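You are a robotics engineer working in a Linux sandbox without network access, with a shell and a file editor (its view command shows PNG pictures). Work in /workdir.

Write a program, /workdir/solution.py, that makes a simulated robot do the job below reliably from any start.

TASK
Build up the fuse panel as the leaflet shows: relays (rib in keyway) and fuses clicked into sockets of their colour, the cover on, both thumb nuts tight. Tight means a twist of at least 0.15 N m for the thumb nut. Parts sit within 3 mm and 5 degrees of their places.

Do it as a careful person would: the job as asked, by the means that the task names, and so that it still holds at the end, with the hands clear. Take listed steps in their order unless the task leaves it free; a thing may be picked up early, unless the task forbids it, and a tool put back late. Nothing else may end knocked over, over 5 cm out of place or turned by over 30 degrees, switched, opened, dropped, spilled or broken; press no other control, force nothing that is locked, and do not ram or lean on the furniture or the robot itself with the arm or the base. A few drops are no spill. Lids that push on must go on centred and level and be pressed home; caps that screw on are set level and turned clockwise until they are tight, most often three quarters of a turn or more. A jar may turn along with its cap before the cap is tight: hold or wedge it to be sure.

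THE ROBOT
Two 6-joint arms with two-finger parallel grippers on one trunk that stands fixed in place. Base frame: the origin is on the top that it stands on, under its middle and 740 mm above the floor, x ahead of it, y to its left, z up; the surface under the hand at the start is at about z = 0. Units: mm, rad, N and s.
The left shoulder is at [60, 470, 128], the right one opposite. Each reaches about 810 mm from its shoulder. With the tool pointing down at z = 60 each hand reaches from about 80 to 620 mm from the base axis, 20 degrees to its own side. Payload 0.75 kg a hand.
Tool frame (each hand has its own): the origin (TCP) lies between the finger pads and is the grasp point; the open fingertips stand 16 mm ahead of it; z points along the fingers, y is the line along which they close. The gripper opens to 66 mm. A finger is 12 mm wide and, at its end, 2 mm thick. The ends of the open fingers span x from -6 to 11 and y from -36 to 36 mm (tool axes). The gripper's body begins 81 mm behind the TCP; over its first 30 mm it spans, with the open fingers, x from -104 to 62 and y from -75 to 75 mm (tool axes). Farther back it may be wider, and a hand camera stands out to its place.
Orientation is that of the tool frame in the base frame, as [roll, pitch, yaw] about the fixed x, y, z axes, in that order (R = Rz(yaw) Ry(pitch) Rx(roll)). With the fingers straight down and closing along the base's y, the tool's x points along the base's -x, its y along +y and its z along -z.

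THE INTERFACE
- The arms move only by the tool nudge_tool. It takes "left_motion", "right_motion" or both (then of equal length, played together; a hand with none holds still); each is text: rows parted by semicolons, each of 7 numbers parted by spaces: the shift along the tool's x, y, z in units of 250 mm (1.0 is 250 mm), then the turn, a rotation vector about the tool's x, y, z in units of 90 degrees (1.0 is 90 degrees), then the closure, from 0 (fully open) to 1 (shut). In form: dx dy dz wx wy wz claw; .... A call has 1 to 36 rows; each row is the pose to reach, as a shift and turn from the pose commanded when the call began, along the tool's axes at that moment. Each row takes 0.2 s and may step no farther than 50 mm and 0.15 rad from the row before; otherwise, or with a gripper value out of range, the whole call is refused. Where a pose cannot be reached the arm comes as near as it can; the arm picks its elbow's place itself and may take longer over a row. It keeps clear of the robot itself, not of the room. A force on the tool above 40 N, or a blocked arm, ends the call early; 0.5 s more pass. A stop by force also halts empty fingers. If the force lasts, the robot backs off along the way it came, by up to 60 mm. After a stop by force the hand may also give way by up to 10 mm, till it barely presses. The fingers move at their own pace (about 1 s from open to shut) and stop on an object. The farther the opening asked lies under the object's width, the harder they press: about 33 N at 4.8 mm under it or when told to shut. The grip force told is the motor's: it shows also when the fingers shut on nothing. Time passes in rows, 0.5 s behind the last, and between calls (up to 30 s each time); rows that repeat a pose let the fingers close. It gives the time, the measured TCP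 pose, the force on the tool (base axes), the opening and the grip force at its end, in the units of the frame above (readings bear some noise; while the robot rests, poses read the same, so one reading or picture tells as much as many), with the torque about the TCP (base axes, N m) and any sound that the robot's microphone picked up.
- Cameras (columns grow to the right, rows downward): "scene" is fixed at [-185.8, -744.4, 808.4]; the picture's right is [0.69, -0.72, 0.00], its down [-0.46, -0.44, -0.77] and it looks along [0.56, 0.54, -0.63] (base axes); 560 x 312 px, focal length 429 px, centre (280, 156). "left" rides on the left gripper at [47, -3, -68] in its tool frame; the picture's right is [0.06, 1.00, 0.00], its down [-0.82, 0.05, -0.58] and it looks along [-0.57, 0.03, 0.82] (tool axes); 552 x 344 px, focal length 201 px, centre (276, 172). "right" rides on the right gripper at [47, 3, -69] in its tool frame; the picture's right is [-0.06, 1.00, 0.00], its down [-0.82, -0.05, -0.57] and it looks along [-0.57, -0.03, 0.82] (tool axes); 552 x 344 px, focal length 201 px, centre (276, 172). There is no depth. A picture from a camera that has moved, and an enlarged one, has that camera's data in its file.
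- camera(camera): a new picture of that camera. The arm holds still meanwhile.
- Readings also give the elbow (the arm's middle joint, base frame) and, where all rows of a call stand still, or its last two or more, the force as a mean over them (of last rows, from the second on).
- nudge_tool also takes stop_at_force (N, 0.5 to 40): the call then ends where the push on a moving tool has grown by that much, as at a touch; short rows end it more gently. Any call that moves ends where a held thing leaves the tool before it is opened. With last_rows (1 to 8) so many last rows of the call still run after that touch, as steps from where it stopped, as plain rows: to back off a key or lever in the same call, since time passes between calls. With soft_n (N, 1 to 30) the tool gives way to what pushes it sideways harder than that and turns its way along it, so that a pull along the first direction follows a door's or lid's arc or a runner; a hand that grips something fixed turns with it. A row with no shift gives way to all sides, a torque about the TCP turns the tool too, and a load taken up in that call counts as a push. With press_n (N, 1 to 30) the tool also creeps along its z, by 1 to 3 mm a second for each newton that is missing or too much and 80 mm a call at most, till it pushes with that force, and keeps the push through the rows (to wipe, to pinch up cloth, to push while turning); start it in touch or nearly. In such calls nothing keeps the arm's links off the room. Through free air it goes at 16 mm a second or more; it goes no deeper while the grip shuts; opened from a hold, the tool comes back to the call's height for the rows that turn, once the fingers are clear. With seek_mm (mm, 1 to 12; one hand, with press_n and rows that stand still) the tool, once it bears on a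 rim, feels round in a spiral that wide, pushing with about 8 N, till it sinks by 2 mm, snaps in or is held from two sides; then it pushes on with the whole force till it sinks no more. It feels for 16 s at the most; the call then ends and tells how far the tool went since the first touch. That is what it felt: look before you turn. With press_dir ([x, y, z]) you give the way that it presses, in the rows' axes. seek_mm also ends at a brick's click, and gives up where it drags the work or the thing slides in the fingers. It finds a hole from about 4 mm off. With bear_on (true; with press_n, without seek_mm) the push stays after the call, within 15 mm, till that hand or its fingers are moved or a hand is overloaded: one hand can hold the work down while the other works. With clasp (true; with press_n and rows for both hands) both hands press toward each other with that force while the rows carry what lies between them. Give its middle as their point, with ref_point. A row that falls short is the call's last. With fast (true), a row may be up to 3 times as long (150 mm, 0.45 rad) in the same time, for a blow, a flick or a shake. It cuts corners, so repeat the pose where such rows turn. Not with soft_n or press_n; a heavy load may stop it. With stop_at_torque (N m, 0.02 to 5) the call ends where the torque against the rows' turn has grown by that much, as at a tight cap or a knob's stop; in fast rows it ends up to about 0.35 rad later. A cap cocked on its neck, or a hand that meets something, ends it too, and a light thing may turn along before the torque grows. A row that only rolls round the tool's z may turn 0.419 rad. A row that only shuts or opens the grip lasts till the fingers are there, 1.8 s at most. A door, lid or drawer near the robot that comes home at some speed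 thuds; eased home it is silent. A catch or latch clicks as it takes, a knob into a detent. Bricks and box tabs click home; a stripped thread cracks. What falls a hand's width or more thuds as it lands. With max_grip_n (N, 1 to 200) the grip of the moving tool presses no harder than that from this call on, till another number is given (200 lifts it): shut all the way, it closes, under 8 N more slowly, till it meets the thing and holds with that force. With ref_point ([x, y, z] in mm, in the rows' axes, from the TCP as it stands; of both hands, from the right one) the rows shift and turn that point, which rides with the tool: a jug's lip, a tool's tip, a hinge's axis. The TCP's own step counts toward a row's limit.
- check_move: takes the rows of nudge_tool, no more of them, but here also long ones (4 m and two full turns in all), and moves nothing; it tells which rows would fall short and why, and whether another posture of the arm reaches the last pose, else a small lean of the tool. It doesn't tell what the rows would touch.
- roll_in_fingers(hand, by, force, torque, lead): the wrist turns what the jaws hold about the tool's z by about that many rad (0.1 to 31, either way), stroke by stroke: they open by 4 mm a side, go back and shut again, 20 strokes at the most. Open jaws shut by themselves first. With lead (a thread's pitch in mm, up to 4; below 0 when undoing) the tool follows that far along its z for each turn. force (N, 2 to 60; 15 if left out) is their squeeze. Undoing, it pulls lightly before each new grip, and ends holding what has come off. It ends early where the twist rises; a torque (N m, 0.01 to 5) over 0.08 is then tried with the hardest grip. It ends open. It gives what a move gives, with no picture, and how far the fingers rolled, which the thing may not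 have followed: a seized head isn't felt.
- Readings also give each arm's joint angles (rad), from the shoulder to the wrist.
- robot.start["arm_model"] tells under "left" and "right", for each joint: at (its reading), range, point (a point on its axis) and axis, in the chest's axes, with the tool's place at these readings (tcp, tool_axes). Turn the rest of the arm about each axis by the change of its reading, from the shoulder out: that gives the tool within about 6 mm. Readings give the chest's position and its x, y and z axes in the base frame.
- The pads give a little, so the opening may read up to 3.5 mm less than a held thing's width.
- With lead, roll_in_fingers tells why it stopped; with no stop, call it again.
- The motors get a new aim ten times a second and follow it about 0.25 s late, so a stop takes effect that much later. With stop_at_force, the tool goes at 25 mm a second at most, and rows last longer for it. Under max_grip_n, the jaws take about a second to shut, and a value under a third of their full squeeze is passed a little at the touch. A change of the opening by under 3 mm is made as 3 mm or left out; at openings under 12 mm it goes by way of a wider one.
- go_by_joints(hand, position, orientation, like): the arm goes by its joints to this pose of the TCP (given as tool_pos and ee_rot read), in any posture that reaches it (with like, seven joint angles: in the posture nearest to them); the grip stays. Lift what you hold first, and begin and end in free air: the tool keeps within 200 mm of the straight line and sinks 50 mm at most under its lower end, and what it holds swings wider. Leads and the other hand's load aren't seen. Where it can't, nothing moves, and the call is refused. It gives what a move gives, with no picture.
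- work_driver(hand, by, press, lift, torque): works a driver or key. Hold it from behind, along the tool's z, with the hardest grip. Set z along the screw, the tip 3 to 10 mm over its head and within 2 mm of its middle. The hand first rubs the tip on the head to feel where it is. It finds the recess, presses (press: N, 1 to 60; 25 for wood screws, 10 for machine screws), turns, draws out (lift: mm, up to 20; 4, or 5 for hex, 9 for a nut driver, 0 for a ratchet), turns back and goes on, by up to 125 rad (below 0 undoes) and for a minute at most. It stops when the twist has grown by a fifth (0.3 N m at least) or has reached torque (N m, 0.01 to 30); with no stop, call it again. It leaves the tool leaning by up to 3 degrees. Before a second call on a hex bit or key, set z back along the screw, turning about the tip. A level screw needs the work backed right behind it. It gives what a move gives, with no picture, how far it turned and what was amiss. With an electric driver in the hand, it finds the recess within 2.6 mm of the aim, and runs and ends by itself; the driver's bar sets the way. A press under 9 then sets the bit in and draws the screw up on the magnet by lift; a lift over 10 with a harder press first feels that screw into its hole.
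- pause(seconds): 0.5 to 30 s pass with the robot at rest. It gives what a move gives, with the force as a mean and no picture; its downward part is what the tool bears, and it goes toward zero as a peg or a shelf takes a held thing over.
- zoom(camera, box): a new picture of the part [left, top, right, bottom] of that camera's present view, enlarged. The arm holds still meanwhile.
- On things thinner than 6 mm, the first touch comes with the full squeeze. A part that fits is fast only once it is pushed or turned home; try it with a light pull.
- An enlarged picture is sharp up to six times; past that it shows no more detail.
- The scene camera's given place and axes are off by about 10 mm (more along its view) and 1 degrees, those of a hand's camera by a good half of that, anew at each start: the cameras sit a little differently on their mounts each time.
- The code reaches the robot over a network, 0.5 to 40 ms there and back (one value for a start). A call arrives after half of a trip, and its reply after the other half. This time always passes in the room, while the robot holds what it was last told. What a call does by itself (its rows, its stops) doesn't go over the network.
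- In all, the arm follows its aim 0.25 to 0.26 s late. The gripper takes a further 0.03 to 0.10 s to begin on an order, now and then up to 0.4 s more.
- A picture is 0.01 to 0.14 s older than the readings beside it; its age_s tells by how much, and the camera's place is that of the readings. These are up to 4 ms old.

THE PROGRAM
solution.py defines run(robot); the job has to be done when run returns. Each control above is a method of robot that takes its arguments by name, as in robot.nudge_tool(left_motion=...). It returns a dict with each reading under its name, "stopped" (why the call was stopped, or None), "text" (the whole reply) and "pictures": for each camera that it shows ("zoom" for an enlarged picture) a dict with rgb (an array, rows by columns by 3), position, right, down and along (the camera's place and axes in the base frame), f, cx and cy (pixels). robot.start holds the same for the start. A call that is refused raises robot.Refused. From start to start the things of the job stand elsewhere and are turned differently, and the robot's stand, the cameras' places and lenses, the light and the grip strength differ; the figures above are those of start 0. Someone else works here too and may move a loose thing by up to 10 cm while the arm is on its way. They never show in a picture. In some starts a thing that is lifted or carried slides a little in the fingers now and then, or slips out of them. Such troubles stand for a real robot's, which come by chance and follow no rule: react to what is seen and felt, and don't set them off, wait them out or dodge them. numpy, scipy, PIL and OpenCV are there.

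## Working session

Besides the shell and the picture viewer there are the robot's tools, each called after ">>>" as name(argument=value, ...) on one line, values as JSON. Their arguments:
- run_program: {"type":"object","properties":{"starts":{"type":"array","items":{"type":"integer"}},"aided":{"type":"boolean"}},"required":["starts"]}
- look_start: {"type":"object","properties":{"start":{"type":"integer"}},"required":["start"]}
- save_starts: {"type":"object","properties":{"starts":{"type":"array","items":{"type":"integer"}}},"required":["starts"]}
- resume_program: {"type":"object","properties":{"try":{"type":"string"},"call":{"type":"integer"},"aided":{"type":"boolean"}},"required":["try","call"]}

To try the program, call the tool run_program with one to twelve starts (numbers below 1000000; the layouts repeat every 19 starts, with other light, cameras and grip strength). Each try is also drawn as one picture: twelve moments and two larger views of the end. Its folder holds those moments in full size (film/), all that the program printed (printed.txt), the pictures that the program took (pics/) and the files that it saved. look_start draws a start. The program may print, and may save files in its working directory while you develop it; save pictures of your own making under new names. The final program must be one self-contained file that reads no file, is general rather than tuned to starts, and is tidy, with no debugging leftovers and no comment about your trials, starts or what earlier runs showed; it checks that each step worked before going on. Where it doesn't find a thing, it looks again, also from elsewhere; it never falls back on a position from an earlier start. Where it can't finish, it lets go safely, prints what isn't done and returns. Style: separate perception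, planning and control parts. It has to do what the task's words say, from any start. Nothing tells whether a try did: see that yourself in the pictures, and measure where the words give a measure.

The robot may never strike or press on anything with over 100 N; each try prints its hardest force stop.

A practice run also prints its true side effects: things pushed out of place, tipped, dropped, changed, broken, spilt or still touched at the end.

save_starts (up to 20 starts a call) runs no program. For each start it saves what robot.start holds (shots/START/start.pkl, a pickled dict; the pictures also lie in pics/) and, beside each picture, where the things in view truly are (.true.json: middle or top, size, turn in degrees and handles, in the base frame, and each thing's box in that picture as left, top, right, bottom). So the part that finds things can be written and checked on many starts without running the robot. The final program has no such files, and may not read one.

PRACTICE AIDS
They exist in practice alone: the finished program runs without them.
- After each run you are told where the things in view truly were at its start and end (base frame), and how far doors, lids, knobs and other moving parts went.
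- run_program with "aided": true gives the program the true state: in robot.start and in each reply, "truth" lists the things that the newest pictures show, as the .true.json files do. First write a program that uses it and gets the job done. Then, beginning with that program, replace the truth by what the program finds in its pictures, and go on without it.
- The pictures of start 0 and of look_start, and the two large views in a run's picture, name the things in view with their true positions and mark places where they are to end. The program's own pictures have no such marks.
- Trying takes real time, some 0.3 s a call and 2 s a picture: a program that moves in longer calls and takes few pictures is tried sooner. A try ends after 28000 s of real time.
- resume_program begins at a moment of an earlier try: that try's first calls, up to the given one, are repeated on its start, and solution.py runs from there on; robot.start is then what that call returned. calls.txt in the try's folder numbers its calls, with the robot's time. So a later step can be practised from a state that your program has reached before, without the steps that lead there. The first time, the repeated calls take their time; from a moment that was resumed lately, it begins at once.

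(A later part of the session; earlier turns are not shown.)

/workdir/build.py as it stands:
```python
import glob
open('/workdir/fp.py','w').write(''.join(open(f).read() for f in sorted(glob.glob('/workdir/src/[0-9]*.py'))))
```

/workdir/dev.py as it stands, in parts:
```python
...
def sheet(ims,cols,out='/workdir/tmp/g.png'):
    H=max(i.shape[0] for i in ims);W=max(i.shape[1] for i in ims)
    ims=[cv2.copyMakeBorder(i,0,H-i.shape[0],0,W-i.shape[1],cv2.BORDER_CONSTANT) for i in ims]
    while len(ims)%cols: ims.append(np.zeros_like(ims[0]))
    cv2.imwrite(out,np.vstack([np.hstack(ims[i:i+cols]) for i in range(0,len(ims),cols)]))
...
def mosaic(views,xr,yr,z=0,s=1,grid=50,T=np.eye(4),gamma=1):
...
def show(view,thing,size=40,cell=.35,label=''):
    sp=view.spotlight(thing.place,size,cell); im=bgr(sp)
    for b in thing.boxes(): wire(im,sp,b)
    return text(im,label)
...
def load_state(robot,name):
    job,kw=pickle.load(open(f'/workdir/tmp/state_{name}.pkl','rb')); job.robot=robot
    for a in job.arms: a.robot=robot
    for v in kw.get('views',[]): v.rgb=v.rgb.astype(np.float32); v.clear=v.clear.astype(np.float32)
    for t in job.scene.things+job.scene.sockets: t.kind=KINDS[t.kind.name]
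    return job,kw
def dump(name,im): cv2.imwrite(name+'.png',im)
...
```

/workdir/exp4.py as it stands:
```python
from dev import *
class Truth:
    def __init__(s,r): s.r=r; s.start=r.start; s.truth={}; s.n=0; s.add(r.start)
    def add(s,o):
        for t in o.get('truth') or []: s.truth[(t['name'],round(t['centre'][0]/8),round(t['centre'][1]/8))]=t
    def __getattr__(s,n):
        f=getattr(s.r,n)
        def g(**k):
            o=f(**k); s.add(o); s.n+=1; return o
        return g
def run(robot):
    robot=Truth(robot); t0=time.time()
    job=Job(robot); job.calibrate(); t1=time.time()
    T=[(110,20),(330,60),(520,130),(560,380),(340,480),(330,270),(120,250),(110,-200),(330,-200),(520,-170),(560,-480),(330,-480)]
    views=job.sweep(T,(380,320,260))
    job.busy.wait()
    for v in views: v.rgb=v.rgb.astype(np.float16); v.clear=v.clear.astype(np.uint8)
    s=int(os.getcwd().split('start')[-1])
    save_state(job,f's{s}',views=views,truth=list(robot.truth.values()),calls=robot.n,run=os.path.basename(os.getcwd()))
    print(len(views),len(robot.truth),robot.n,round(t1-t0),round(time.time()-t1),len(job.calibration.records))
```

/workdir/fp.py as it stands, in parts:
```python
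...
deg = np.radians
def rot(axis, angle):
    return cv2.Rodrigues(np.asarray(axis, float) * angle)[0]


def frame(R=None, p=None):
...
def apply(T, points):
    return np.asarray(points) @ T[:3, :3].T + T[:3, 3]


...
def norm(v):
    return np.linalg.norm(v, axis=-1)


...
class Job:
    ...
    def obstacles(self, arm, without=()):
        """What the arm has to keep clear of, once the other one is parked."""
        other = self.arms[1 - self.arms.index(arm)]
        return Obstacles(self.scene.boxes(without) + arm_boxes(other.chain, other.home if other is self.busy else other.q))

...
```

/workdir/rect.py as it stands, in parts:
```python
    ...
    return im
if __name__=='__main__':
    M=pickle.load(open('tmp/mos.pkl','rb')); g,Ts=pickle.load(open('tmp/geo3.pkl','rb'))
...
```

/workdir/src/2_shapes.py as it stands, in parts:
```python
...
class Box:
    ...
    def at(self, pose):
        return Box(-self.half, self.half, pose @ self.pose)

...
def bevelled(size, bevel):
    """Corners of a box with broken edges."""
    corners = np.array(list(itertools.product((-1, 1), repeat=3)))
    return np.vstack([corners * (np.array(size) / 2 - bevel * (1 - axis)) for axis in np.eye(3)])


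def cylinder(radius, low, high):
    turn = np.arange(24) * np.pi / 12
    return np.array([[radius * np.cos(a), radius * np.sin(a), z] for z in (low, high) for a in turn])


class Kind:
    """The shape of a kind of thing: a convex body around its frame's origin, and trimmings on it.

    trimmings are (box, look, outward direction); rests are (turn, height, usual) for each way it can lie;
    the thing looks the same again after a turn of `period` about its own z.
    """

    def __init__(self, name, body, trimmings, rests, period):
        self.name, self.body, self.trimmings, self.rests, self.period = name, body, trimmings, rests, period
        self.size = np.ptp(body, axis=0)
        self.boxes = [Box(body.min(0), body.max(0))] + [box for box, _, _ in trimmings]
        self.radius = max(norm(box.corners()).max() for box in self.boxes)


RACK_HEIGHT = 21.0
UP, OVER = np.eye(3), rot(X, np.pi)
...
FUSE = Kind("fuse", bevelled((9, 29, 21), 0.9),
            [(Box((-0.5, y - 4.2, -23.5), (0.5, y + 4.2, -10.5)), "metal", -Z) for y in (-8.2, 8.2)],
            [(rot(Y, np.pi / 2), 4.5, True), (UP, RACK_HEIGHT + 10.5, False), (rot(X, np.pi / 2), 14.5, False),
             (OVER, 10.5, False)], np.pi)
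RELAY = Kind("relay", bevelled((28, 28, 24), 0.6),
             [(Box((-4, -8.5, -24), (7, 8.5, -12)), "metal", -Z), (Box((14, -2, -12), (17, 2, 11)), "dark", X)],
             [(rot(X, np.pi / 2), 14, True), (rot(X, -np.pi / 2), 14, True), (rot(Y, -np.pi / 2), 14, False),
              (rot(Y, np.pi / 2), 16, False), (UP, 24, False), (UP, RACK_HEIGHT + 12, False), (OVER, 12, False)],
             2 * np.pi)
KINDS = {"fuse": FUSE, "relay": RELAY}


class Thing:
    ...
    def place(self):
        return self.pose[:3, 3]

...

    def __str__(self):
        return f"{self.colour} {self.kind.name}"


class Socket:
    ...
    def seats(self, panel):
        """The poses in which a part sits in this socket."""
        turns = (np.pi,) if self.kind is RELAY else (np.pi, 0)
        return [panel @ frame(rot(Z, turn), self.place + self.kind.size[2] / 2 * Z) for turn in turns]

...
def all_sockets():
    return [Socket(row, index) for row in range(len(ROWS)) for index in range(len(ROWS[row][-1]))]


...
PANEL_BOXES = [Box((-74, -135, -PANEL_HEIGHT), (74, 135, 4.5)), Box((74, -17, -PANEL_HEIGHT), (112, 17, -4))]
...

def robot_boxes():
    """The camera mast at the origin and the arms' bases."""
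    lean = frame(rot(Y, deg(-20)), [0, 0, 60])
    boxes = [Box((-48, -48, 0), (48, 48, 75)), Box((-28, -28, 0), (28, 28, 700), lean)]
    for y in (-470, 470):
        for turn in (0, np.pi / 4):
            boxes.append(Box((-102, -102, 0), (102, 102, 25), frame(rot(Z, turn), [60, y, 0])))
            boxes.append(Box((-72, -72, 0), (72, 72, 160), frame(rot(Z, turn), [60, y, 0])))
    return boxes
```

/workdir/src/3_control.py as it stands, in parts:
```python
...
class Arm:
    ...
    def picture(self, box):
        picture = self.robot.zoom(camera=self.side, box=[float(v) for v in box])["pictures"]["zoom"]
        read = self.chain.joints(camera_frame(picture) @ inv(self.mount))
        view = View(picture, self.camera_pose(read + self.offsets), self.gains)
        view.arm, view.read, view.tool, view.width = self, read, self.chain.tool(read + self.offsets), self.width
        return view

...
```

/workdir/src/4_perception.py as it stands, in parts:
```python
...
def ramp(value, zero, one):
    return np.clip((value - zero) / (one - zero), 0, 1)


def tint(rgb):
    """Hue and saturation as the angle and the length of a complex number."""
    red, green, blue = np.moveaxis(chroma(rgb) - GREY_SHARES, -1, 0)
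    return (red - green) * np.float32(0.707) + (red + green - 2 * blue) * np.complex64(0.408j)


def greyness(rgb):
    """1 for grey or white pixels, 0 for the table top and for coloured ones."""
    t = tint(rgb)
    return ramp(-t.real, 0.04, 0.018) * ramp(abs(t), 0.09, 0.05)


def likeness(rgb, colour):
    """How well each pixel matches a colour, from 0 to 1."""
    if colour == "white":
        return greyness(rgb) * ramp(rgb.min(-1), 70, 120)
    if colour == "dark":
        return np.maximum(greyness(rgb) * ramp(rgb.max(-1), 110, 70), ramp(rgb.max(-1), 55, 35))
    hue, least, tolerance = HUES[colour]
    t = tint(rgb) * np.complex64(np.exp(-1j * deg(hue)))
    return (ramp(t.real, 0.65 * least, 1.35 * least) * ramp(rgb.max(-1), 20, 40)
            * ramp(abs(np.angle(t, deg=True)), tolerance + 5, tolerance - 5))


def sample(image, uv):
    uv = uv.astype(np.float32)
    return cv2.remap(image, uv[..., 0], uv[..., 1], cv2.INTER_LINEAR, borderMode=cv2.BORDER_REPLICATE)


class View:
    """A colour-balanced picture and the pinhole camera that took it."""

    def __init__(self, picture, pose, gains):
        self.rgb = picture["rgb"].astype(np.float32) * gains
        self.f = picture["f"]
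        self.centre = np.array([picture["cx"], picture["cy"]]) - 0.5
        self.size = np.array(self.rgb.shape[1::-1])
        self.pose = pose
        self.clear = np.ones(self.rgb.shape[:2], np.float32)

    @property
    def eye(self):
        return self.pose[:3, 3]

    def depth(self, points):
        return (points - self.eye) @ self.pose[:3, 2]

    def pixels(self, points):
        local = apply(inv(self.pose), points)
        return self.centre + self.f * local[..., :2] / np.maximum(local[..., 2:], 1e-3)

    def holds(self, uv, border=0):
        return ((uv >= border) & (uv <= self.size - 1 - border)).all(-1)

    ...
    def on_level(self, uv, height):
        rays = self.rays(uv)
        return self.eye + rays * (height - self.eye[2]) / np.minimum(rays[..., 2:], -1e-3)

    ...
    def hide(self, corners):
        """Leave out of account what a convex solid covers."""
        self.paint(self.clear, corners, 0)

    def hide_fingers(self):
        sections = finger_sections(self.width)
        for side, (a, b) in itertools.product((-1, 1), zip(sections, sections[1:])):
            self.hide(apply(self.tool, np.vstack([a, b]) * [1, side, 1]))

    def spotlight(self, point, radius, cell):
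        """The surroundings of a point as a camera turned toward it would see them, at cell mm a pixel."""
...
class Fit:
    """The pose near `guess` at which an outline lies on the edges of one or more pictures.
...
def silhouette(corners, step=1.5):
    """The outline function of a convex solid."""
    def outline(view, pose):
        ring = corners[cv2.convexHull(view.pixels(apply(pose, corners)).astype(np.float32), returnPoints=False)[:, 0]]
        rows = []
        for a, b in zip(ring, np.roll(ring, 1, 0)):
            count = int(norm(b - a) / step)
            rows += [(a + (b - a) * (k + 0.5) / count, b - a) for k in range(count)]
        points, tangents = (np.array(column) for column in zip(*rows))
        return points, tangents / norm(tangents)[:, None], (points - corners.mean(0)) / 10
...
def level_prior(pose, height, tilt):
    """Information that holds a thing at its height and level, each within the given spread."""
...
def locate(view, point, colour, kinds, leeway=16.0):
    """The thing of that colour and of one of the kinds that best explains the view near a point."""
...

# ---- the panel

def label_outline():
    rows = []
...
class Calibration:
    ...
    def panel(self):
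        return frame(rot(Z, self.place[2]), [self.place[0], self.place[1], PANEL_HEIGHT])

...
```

View /workdir/tmp/g.png

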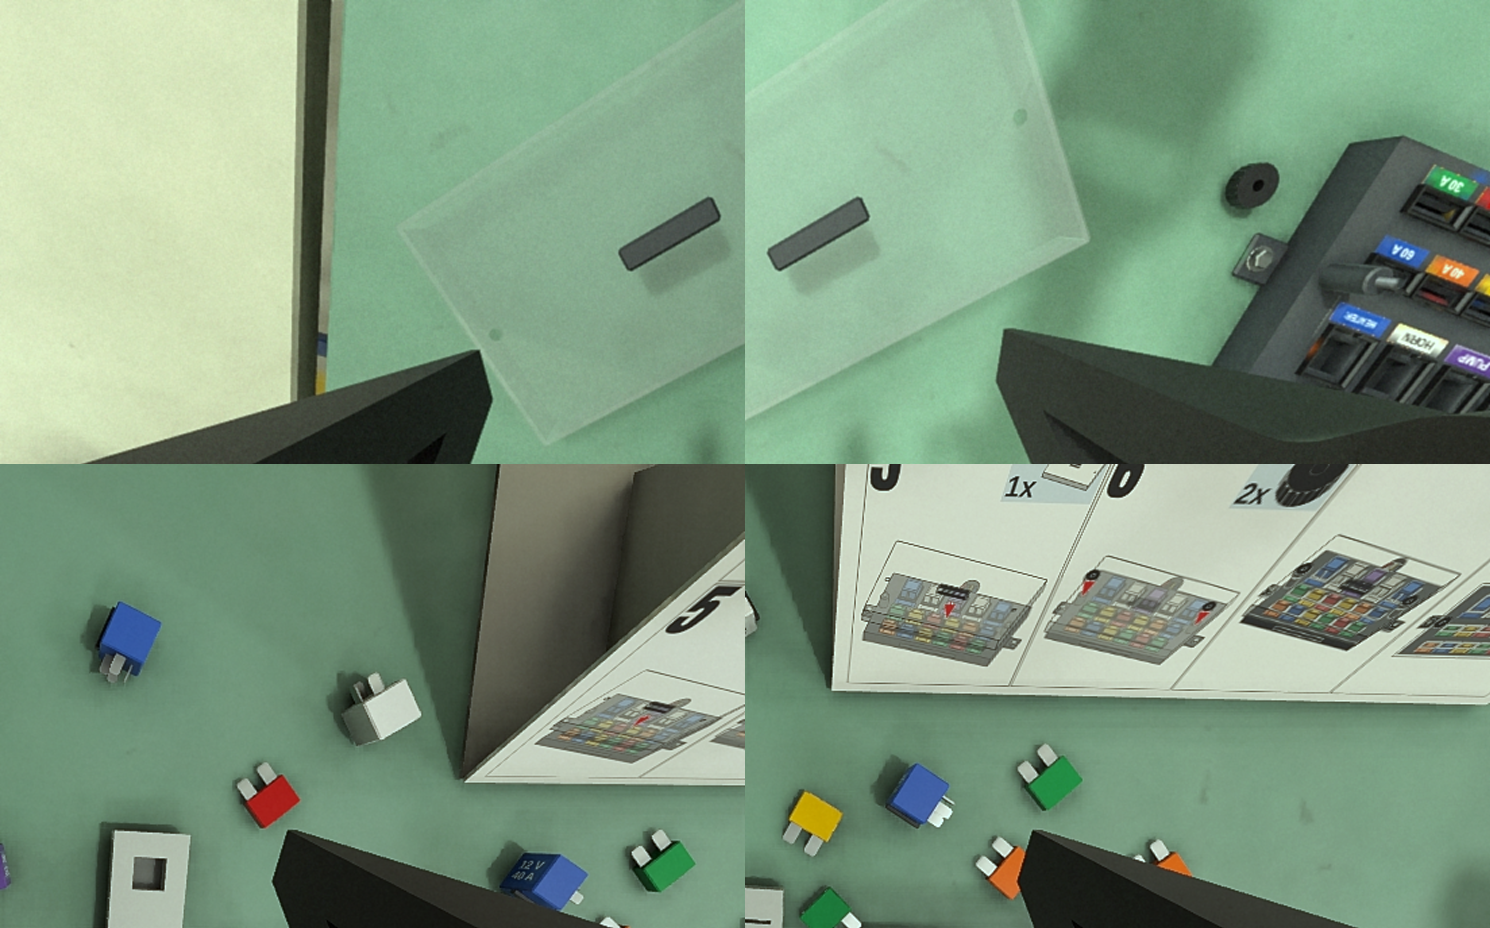

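```bash
cd /workdir; python3 - <<'E'
s=open('src/2_shapes.py').read()
s=s.replace('''    the thing looks the same again after a turn of `period` about its own z.
    """

    def __init__(self, name, body, trimmings, rests, period):''','''    the thing looks the same again after a turn of `period` about its own z. boxes enclose all of it.
    """

    def __init__(self, name, body, trimmings, rests, period, boxes=None):''')
s=s.replace('''        self.radius = max(norm(box.corners()).max() for box in self.boxes)
''','''        self.radius = max(norm(box.corners()).max() for box in self.boxes)
        self.boxes = boxes or self.boxes
''')
s=s.replace("Box((-4, -8.5, -24), (7, 8.5, -12))","Box((-8, -8.5, -24), (9, 8.5, -12))")
s=s.replace('''KINDS = {"fuse": FUSE, "relay": RELAY}
''','''NUT = Kind("thumb nut", cylinder(12, -8, 8), [], [(UP, 8, True), (rot(X, np.pi / 2), 12, False)], deg(15))

# The cover is clear: its frame lies in its dark handle, y along it.
COVER = Kind("cover", bevelled((12, 60, 20), 1.0), [], [(UP, 47, True)], np.pi,
             [Box((-6, -30, -10), (6, 30, 10)), Box((-79, -140, -47), (79, 140, -10))])

# Things that only stand in the way. The leaflet is a tent.
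RACKS = [Kind("rack", bevelled((*size, RACK_HEIGHT), 0), [], [(UP, RACK_HEIGHT / 2, True)], np.pi)
         for size in ((168, 120), (260, 48))]
LEAFLET = Kind("leaflet", np.array([[x, y, z] for x, z in ((-95, 0), (95, 0), (0, 282)) for y in (-210, 210)]),
               [], [(UP, 0, True)], np.pi,
               [Box((0, -210, 0), (60, 210, 298), frame(rot(Z, turn) @ rot(Y, 0.325), rot(Z, turn) @ [-95, 0, 0]))
                for turn in (0, np.pi)])
KINDS = {"fuse": FUSE, "relay": RELAY}
''')
s=s.replace('''    def __str__(self):
        return f"{self.colour} {self.kind.name}"
''','''    def hulls(self, grown=0.0):
        """The corners of convex solids that together cover what the thing hides."""
        if self.kind is LEAFLET:
            return [apply(self.pose, LEAFLET.body + grown * np.sign(LEAFLET.body))]
        return [box.corners(grown) for box in self.boxes()]

    def __str__(self):
        return f"{self.colour} {self.kind.name}"
''')
open('src/2_shapes.py','w').write(s)

s=open('src/4_perception.py').read()
s=s.replace('''def likeness(rgb, colour):
    """How well each pixel matches a colour, from 0 to 1."""
''','''def likeness(rgb, colour):
    """How well each pixel matches a colour, from 0 to 1."""
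    if colour == "table":
        t = tint(rgb)
        return ramp(-t.real, 0.026, 0.042) * ramp(abs(t), 0.17, 0.13) * ramp(rgb.max(-1), 35, 55)
''')
s=s.replace("greyness(rgb) * ramp(rgb.max(-1), 110, 70), ramp(rgb.max(-1), 55, 35))","greyness(rgb) * ramp(rgb.max(-1), 135, 100), ramp(rgb.max(-1), 55, 35))")
s=s.replace('''    """A colour-balanced picture and the pinhole camera that took it."""

    def __init__(self, picture, pose, gains):
        self.rgb = picture["rgb"].astype(np.float32) * gains
''','''    """A picture, balanced on the table's colour and brightness, and the pinhole camera that took it."""

    def __init__(self, picture, pose, gains):
        self.rgb = picture["rgb"].astype(np.float32) * gains
        coarse = self.rgb[::6, ::6]
        table = likeness(coarse, "table") > 0.8
        if table.mean() > 0.05:
            self.rgb *= np.clip(160 / np.median(coarse[table][:, 1]), 0.6, 1.8)
''')
s=s.replace('''    def hide_fingers(self):''','''    def without(self, hulls):
        """A copy in which the given convex solids are hidden too."""
        view = copy.copy(self)
        view.clear = self.clear.copy()
        for corners in hulls:
            view.hide(corners)
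        return view

    def hide_fingers(self):''')
s=s.replace('''# ---- the panel

''','''def blobs(view, colour, height, table):
    """Patches of a colour that could be things on the table: how good the view of each is, and its point."""
    scale = view.f / (view.eye[2] - height)
    brush = cv2.getStructuringElement(cv2.MORPH_ELLIPSE, (int(scale * (10 if colour == "white" else 6)) | 1,) * 2)
    mask = cv2.morphologyEx(np.uint8(likeness(view.rgb, colour) * view.clear > 0.5), cv2.MORPH_OPEN, brush)
    _, _, stats, centres = cv2.connectedComponentsWithStats(mask)
    for area, uv in zip(stats[1:, cv2.CC_STAT_AREA], centres[1:]):
        point = view.on_level(uv, height)
        area *= (view.depth(point) / view.f) ** 2 * view.depth(point) / norm(point - view.eye)
        if 110 < area < 4000 and cv2.pointPolygonTest(table, point[:2], True) > 0:
            steep = (view.eye[2] - height) / norm(point - view.eye)
            yield steep + view.spotlight(point, 30, 3.0).clear.mean() + min(area, 500) / 2000, point


def find_things(views, colour, kinds, table):
    """All things of a colour and of the given kinds that the views show within the table's outline."""
    found, misses = [], []
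    height = kinds[0].rests[0][1] + 4
    candidates = [(quality, point, view) for view in views for quality, point in blobs(view, colour, height, table)]
    for _, point, view in sorted(candidates, key=lambda one: -one[0]):
        for _ in range(3):
            rest = view.without([corners for thing in found for corners in thing.hulls(3)])
            spot = rest.spotlight(point, 32, 1.0)
            left = (likeness(spot.rgb, colour) * spot.clear).sum()
            known = any(norm(thing.place - point) < 25 for thing in found)
            if left < (330 if known else 100) or sum(norm(miss - point) < 15 for miss in misses) > 1:
                break
            thing = locate(rest, point, colour, kinds)
            if thing is None or thing.score < 0.45 or any(norm(thing.place - other.place) < 18 for other in found):
                misses.append(point)
                break
            found.append(thing)
    return found


# ---- big things, found by where they cover the table

class Chart:
    """What the views tell of each cell of the table top: whether one saw it bare, and how white it looked."""

    CELL, LOW, HIGH = 3.0, np.array([-60, -800]), np.array([840, 720])

    def __init__(self, views):
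        axes = [np.arange(low, high, self.CELL) for low, high in zip(self.LOW, self.HIGH)]
        grid = np.stack(np.meshgrid(*axes, [0], indexing="ij"), -1)[:, :, 0]
        self.bare, self.white, count = (np.zeros(grid.shape[:2], np.float32) for _ in range(3))
        for view in views:
            uv = view.pixels(grid)
            seen = np.float32(sample(view.clear, uv) * view.holds(uv) * (view.depth(grid) > 30))
            rgb = cv2.blur(view.rgb, (3, 3))
            self.bare = np.maximum(self.bare, seen * sample(likeness(rgb, "table"), uv))
            self.white += seen * sample(likeness(rgb, "white"), uv)
            count += seen
        self.white /= np.maximum(count, 1)
        self.seen = count > 0.5

    def cells(self, points):
        """Points as columns and rows for OpenCV."""
        return np.round((points[:, 1::-1] - self.LOW[::-1]) / self.CELL).astype(np.int32)

    def points(self, cells):
        return np.reshape(cells, (-1, 2))[:, ::-1] * self.CELL + self.LOW

    def table(self):
        """The outline of the table top."""
        bare = cv2.morphologyEx(np.uint8(self.bare > 0.6), cv2.MORPH_OPEN, np.ones((5, 5)))
        _, labels, stats, _ = cv2.connectedComponentsWithStats(bare)
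        large = stats[:, cv2.CC_STAT_AREA] > 0.2 * stats[1:, cv2.CC_STAT_AREA].max()
        return np.float32(self.points(cv2.convexHull(cv2.findNonZero(np.uint8(large[labels] * bare)))))

    def search(self, kind, turns):
        """The white thing whose footprint best covers the table, with bare table around it."""
        half, best = int(kind.radius / self.CELL) + 8, (-np.inf, None)
        maps = np.dstack([self.white - self.bare, self.bare])
        maps = cv2.copyMakeBorder(maps, half, half, half, half, cv2.BORDER_CONSTANT)
        offsets = np.stack(np.mgrid[-half:half + 1, -half:half + 1], -1) * self.CELL
        for turn in turns:
            beyond = (abs(offsets @ rot(Z, turn)[:2, :2]) - kind.size[:2] / 2).max(-1)
            inside, around = (beyond < 0) & (beyond > -24), (beyond > 0) & (beyond < 15)
            weights = np.float32(np.dstack([inside / inside.sum(), around / around.sum()]))
            _, score, _, cell = cv2.minMaxLoc(cv2.matchTemplate(maps, weights, cv2.TM_CCORR))
            if score > best[0]:
                best = score, frame(rot(Z, turn), [*self.points(cell)[0], kind.rests[0][1]])
        return Thing(kind, "white", best[1], best[0])

    def explain(self, corners):
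        """Strike out the cells under a convex solid."""
        for layer in (self.white, self.seen.view(np.uint8)):
            cv2.fillConvexPoly(layer, cv2.convexHull(self.cells(corners)), 0)

    def clutter(self, table):
        """Tall boxes over the patches of the table that are covered by something unknown."""
        covered = cv2.fillConvexPoly(np.zeros(self.seen.shape, np.uint8), self.cells(table), 1)
        covered = cv2.morphologyEx(covered * self.seen * (self.bare < 0.3), cv2.MORPH_OPEN, np.ones((11, 11)))
        patches = [self.points(c) for c in cv2.findContours(covered, cv2.RETR_EXTERNAL, cv2.CHAIN_APPROX_SIMPLE)[0]]
        return [Box((*patch.min(0) - 10, 0), (*patch.max(0) + 10, 260)) for patch in patches]


def fit_footprint(views, thing):
    """The pose at which a big thing's outline parts it from the bare table."""
    near = [view for view in views if view.holds(view.pixels(apply(thing.pose, thing.kind.body))).any()]
    layers = [(view, cv2.GaussianBlur(1 - likeness(view.rgb, "table"), (0, 0), 1.0)) for view in near]
    if not layers:
        return thing.pose
    return Fit(layers, silhouette(thing.kind.body, 6), thing.pose, (8, 5, 3), level_prior(thing.pose, 0.01, 1e-4), 0.3).pose


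# ---- the panel

''')
open('src/4_perception.py','w').write(s)
E
cat > src/5_scene.py <<'E'


# ---- what is where

COLOURS = {"red": [FUSE], "orange": [FUSE], "yellow": [FUSE], "green": [FUSE], "blue": [FUSE, RELAY],
           "purple": [RELAY], "white": [RELAY], "dark": [NUT]}


class Scene:
    """The panel, its sockets, the loose things, and what only stands in the way."""

    def __init__(self):
        self.panel, self.table = None, None
        self.sockets = all_sockets()
        self.things, self.fixtures, self.clutter = [], [], []

    def panel_boxes(self):
        parts = [s.kind.boxes[0].at(s.seats(self.panel)[0]) for s in self.sockets if s.filled]
        return [box.at(self.panel) for box in PANEL_BOXES] + parts

    def boxes(self, without=()):
        """All obstacles. Until the table is surveyed, the arms keep high and do not reach far beyond the panel."""
        if self.table is None:
            far = 400 if self.panel is None else self.panel[0, 3] + 180
            return robot_boxes() + [Box((far, -800, 0), (800, 300, 300)), Box((0, -700, 0), (700, 700, 60))]
        things = [box for thing in self.things + self.fixtures if thing not in without for box in thing.boxes()]
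        return robot_boxes() + self.panel_boxes() + self.clutter + things

    def survey(self, views):
        """Take stock from views that cover the table."""
        chart = Chart(views)
        self.table, self.fixtures, self.things = chart.table(), [], []
        for kind, span in ((LEAFLET, 46), (RACKS[0], 90), (RACKS[1], 90)):
            fixture = chart.search(kind, deg(np.arange(-span, span, 2)))
            if fixture.score > 0.9:
                fixture.pose = fit_footprint(views, fixture)
                self.fixtures.append(fixture)
                chart.explain(fixture.hulls(5)[0])
        self.update(views)
        for box in self.boxes():
            chart.explain(box.corners(25))
        self.clutter = chart.clutter(self.table)

    def of_kind(self, kind):
        return [thing for thing in self.things if thing.kind is kind]

    def update(self, views):
        """Replace what was known of the things that the views should show by what they do show."""
        fixed = [box.corners(4) for box in robot_boxes() + self.panel_boxes()]
        fixed += [corners for fixture in self.fixtures if fixture.kind is LEAFLET for corners in fixture.hulls(6)]
        views = [view.without(fixed) for view in views]
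        covers = self.of_kind(COVER) or find_things(views, "dark", [COVER], self.table)
        found = sorted(covers, key=lambda cover: -cover.score)[:1]
        for colour, kinds in COLOURS.items():
            if colour in ("white", "dark"):
                hulls = [corners for thing in self.fixtures + found for corners in thing.hulls(3)]
                views = [view.without(hulls) for view in views]
            found += find_things(views, colour, kinds, self.table)

        def superseded(thing):
            if any(other.colour == thing.colour and norm(other.place - thing.place) < 22 for other in found):
                return True
            return any(view.spotlight(thing.place, 22, 3.0).clear.mean() > 0.8 for view in views)

        self.things = found + [thing for thing in self.things if not superseded(thing)]
E
python3 build.py; cat > t6.py <<'E'
from dev import *
def normed(V):
    for v in V:
        c=v.rgb[::6,::6]; t=likeness(c,'table')>.8
        if t.mean()>.05: v.rgb*=np.clip(160/np.median(c[t][:,1]),.6,1.8)
    return V
def top(sc,V,s=.75,xr=(-20,780),yr=(-720,640)):
    im=mosaic(V,xr,yr,z=8,s=s,grid=100)
    px=lambda P: np.int32(np.c_[(yr[1]-P[:,1])*s,(xr[1]-P[:,0])*s])
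    for b in sc.boxes(): cv2.polylines(im,[cv2.convexHull(px(b.corners()))],True,(0,0,255) if b in sc.clutter else (255,255,0),1)
    cv2.polylines(im,[px(sc.table)],True,(255,0,255),1)
    for t in sc.things: cv2.putText(im,f'{t.colour[:2]}{t.kind.name[0]} {t.score:.2f}',tuple(map(int,px(t.place[None])[0]+[-20,-16])),0,.35,(0,0,0))
    return im
if __name__=='__main__':
    ims=[]
    for s in sys.argv[1:]:
        job,kw=load_state(None,'s'+s); V=normed(kw['views']); sc=Scene(); sc.panel=job.scene.panel
        t0=time.time(); sc.survey(V)
        from collections import Counter
        want=Counter(f'{k.colour} {k.kind.name}' for k in sc.sockets)+Counter({'dark thumb nut':2,'dark cover':1}); got=Counter(map(str,sc.things))
        print(s,f'{time.time()-t0:.0f}s','fix',[round(f.score,2) for f in sc.fixtures],'missing',dict(want-got),'extra',dict(got-want),'clutter',len(sc.clutter),'low',[(str(t),round(float(t.score),2)) for t in sc.things if t.score<.6],'odd',[(str(t),t.place[2].round()) for t in sc.things if abs(t.place[2]-t.kind.rests[0][1])>1])
        pickle.dump(sc,open(f'tmp/scene{s}.pkl','wb'))
        ims.append(top(sc,V,1.05 if len(sys.argv)==2 else .55))
    sheet(ims,1 if len(ims)==1 else 2)
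E
python3 t6.py 0
```

```text
0 19s fix [1.16, 1.92, 1.79] missing {} extra {} clutter 0 low [] odd [('dark thumb nut', 12.0)]
```

View /workdir/tmp/g.png

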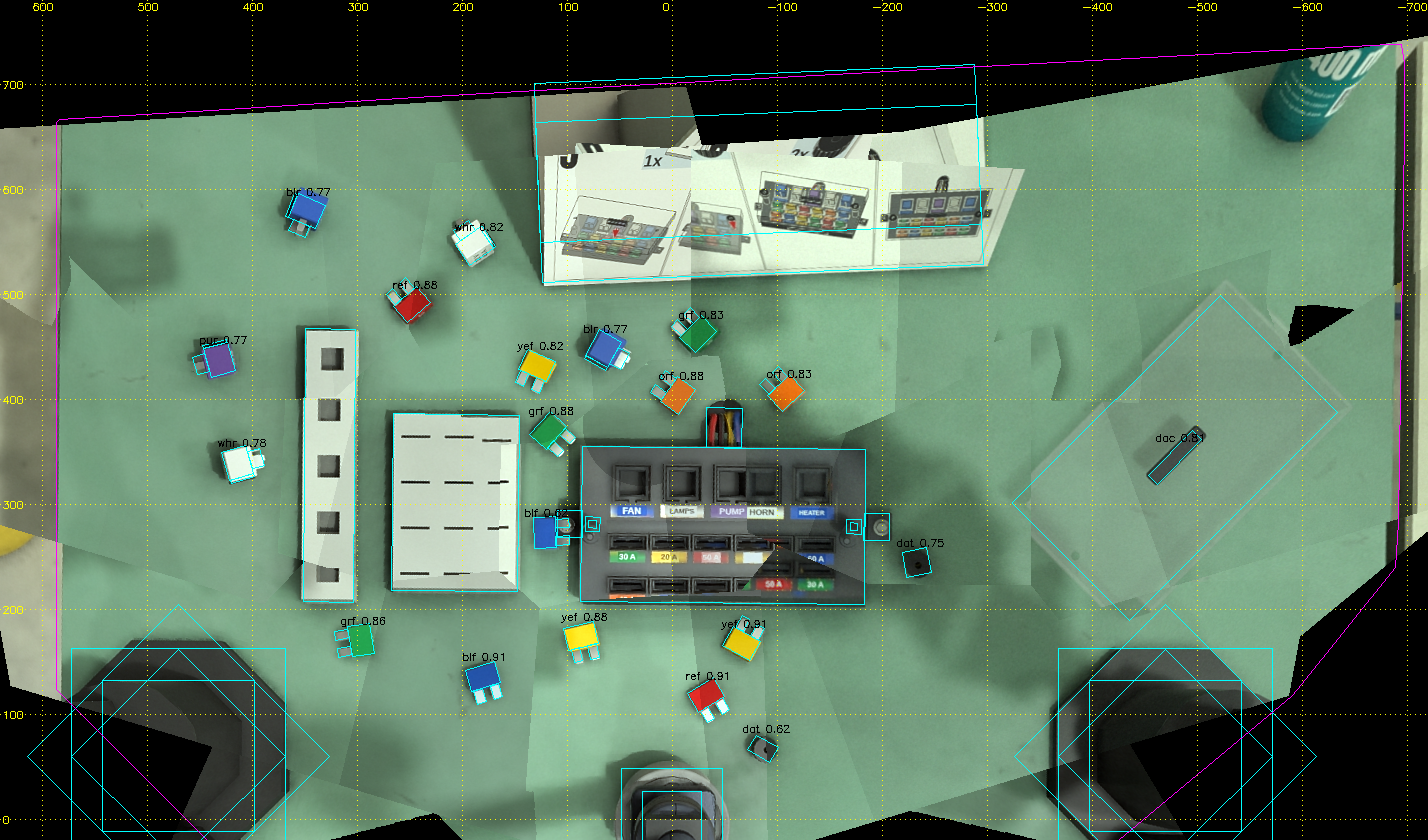

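```bash
cd /workdir; python3 - <<'E'
s=open('src/2_shapes.py').read()
a=s.index('def robot_boxes')
s=s[:a]+'''def robot_boxes():
    """The camera mast at the origin and the arms' bases."""
    boxes = [Box((-28, -28, 0), (28, 28, 700), frame(rot(Y, deg(-20)), [0, 0, 60]))]
    for x, y, radius, height in ((0, 0, 51, 75), *((60, y, *size) for y in (-470, 470) for size in ((108, 25), (72, 160)))):
        side = 0.42 * radius
        boxes += [Box((-radius, -side, 0), (radius, side, height), frame(rot(Z, turn), [x, y, 0])) for turn in deg([0, 45, 90, 135])]
    return boxes
'''
open('src/2_shapes.py','w').write(s)
E
python3 build.py; python3 - <<'E'
from t6 import *
job,kw=load_state(None,'s0'); V=normed(kw['views']); c=Chart(V)
sheet([np.uint8(np.dstack([c.white,c.bare,c.seen*.5])*255)[::-1,::-1].copy(),bgr(V[21]),cv2.cvtColor(np.uint8(255*likeness(V[21].rgb,'table')),cv2.COLOR_GRAY2BGR)],3)
E
```

```text
(no output)
```

View /workdir/tmp/g.png

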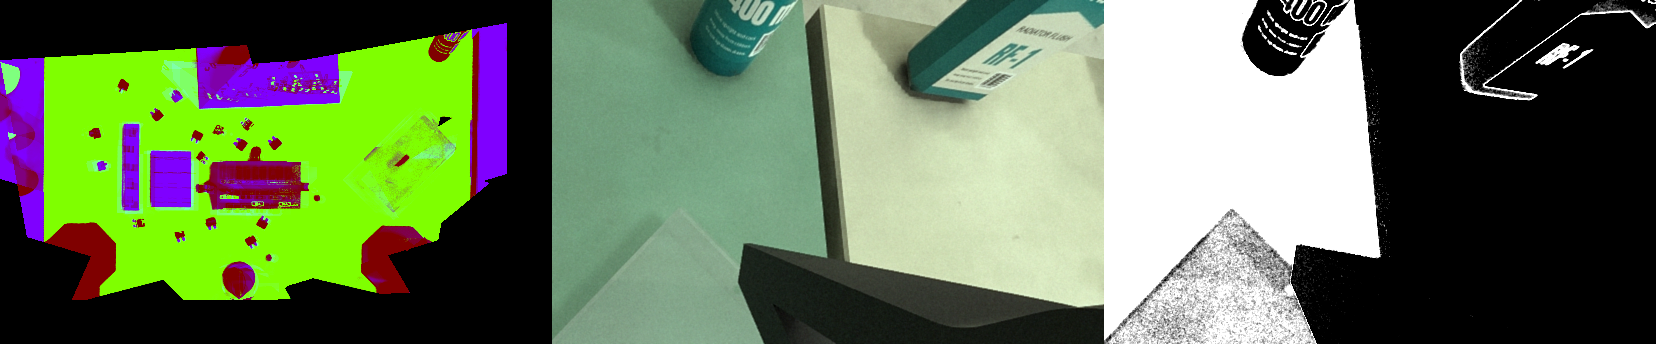

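```bash
cd /workdir; python3 - <<'E'
s=open('src/4_perception.py').read()
s=s.replace('''            self.bare = np.maximum(self.bare, seen * sample(likeness(rgb, "table"), uv))''','''            bare = cv2.morphologyEx(likeness(rgb, "table"), cv2.MORPH_OPEN, np.ones((7, 7)))
            self.bare = np.maximum(self.bare, seen * sample(bare, uv))''')
open('src/4_perception.py','w').write(s)
E
python3 build.py; python3 t6.py 0; sed -i 's/(520,130),(560,380)/(550,130),(590,400)/' exp4.py; df -h /workdir | tail -1; ls -la tmp/state_s0.pkl
```

```text
0 20s fix [1.16, 1.92, 1.81] missing {} extra {} clutter 1 low [] odd [('dark thumb nut', 12.0)]
/dev/vda        252G  2.5G   79G   3% /
-rw-r--r-- 1 agent agent 38027940 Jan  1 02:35 tmp/state_s0.pkl
```

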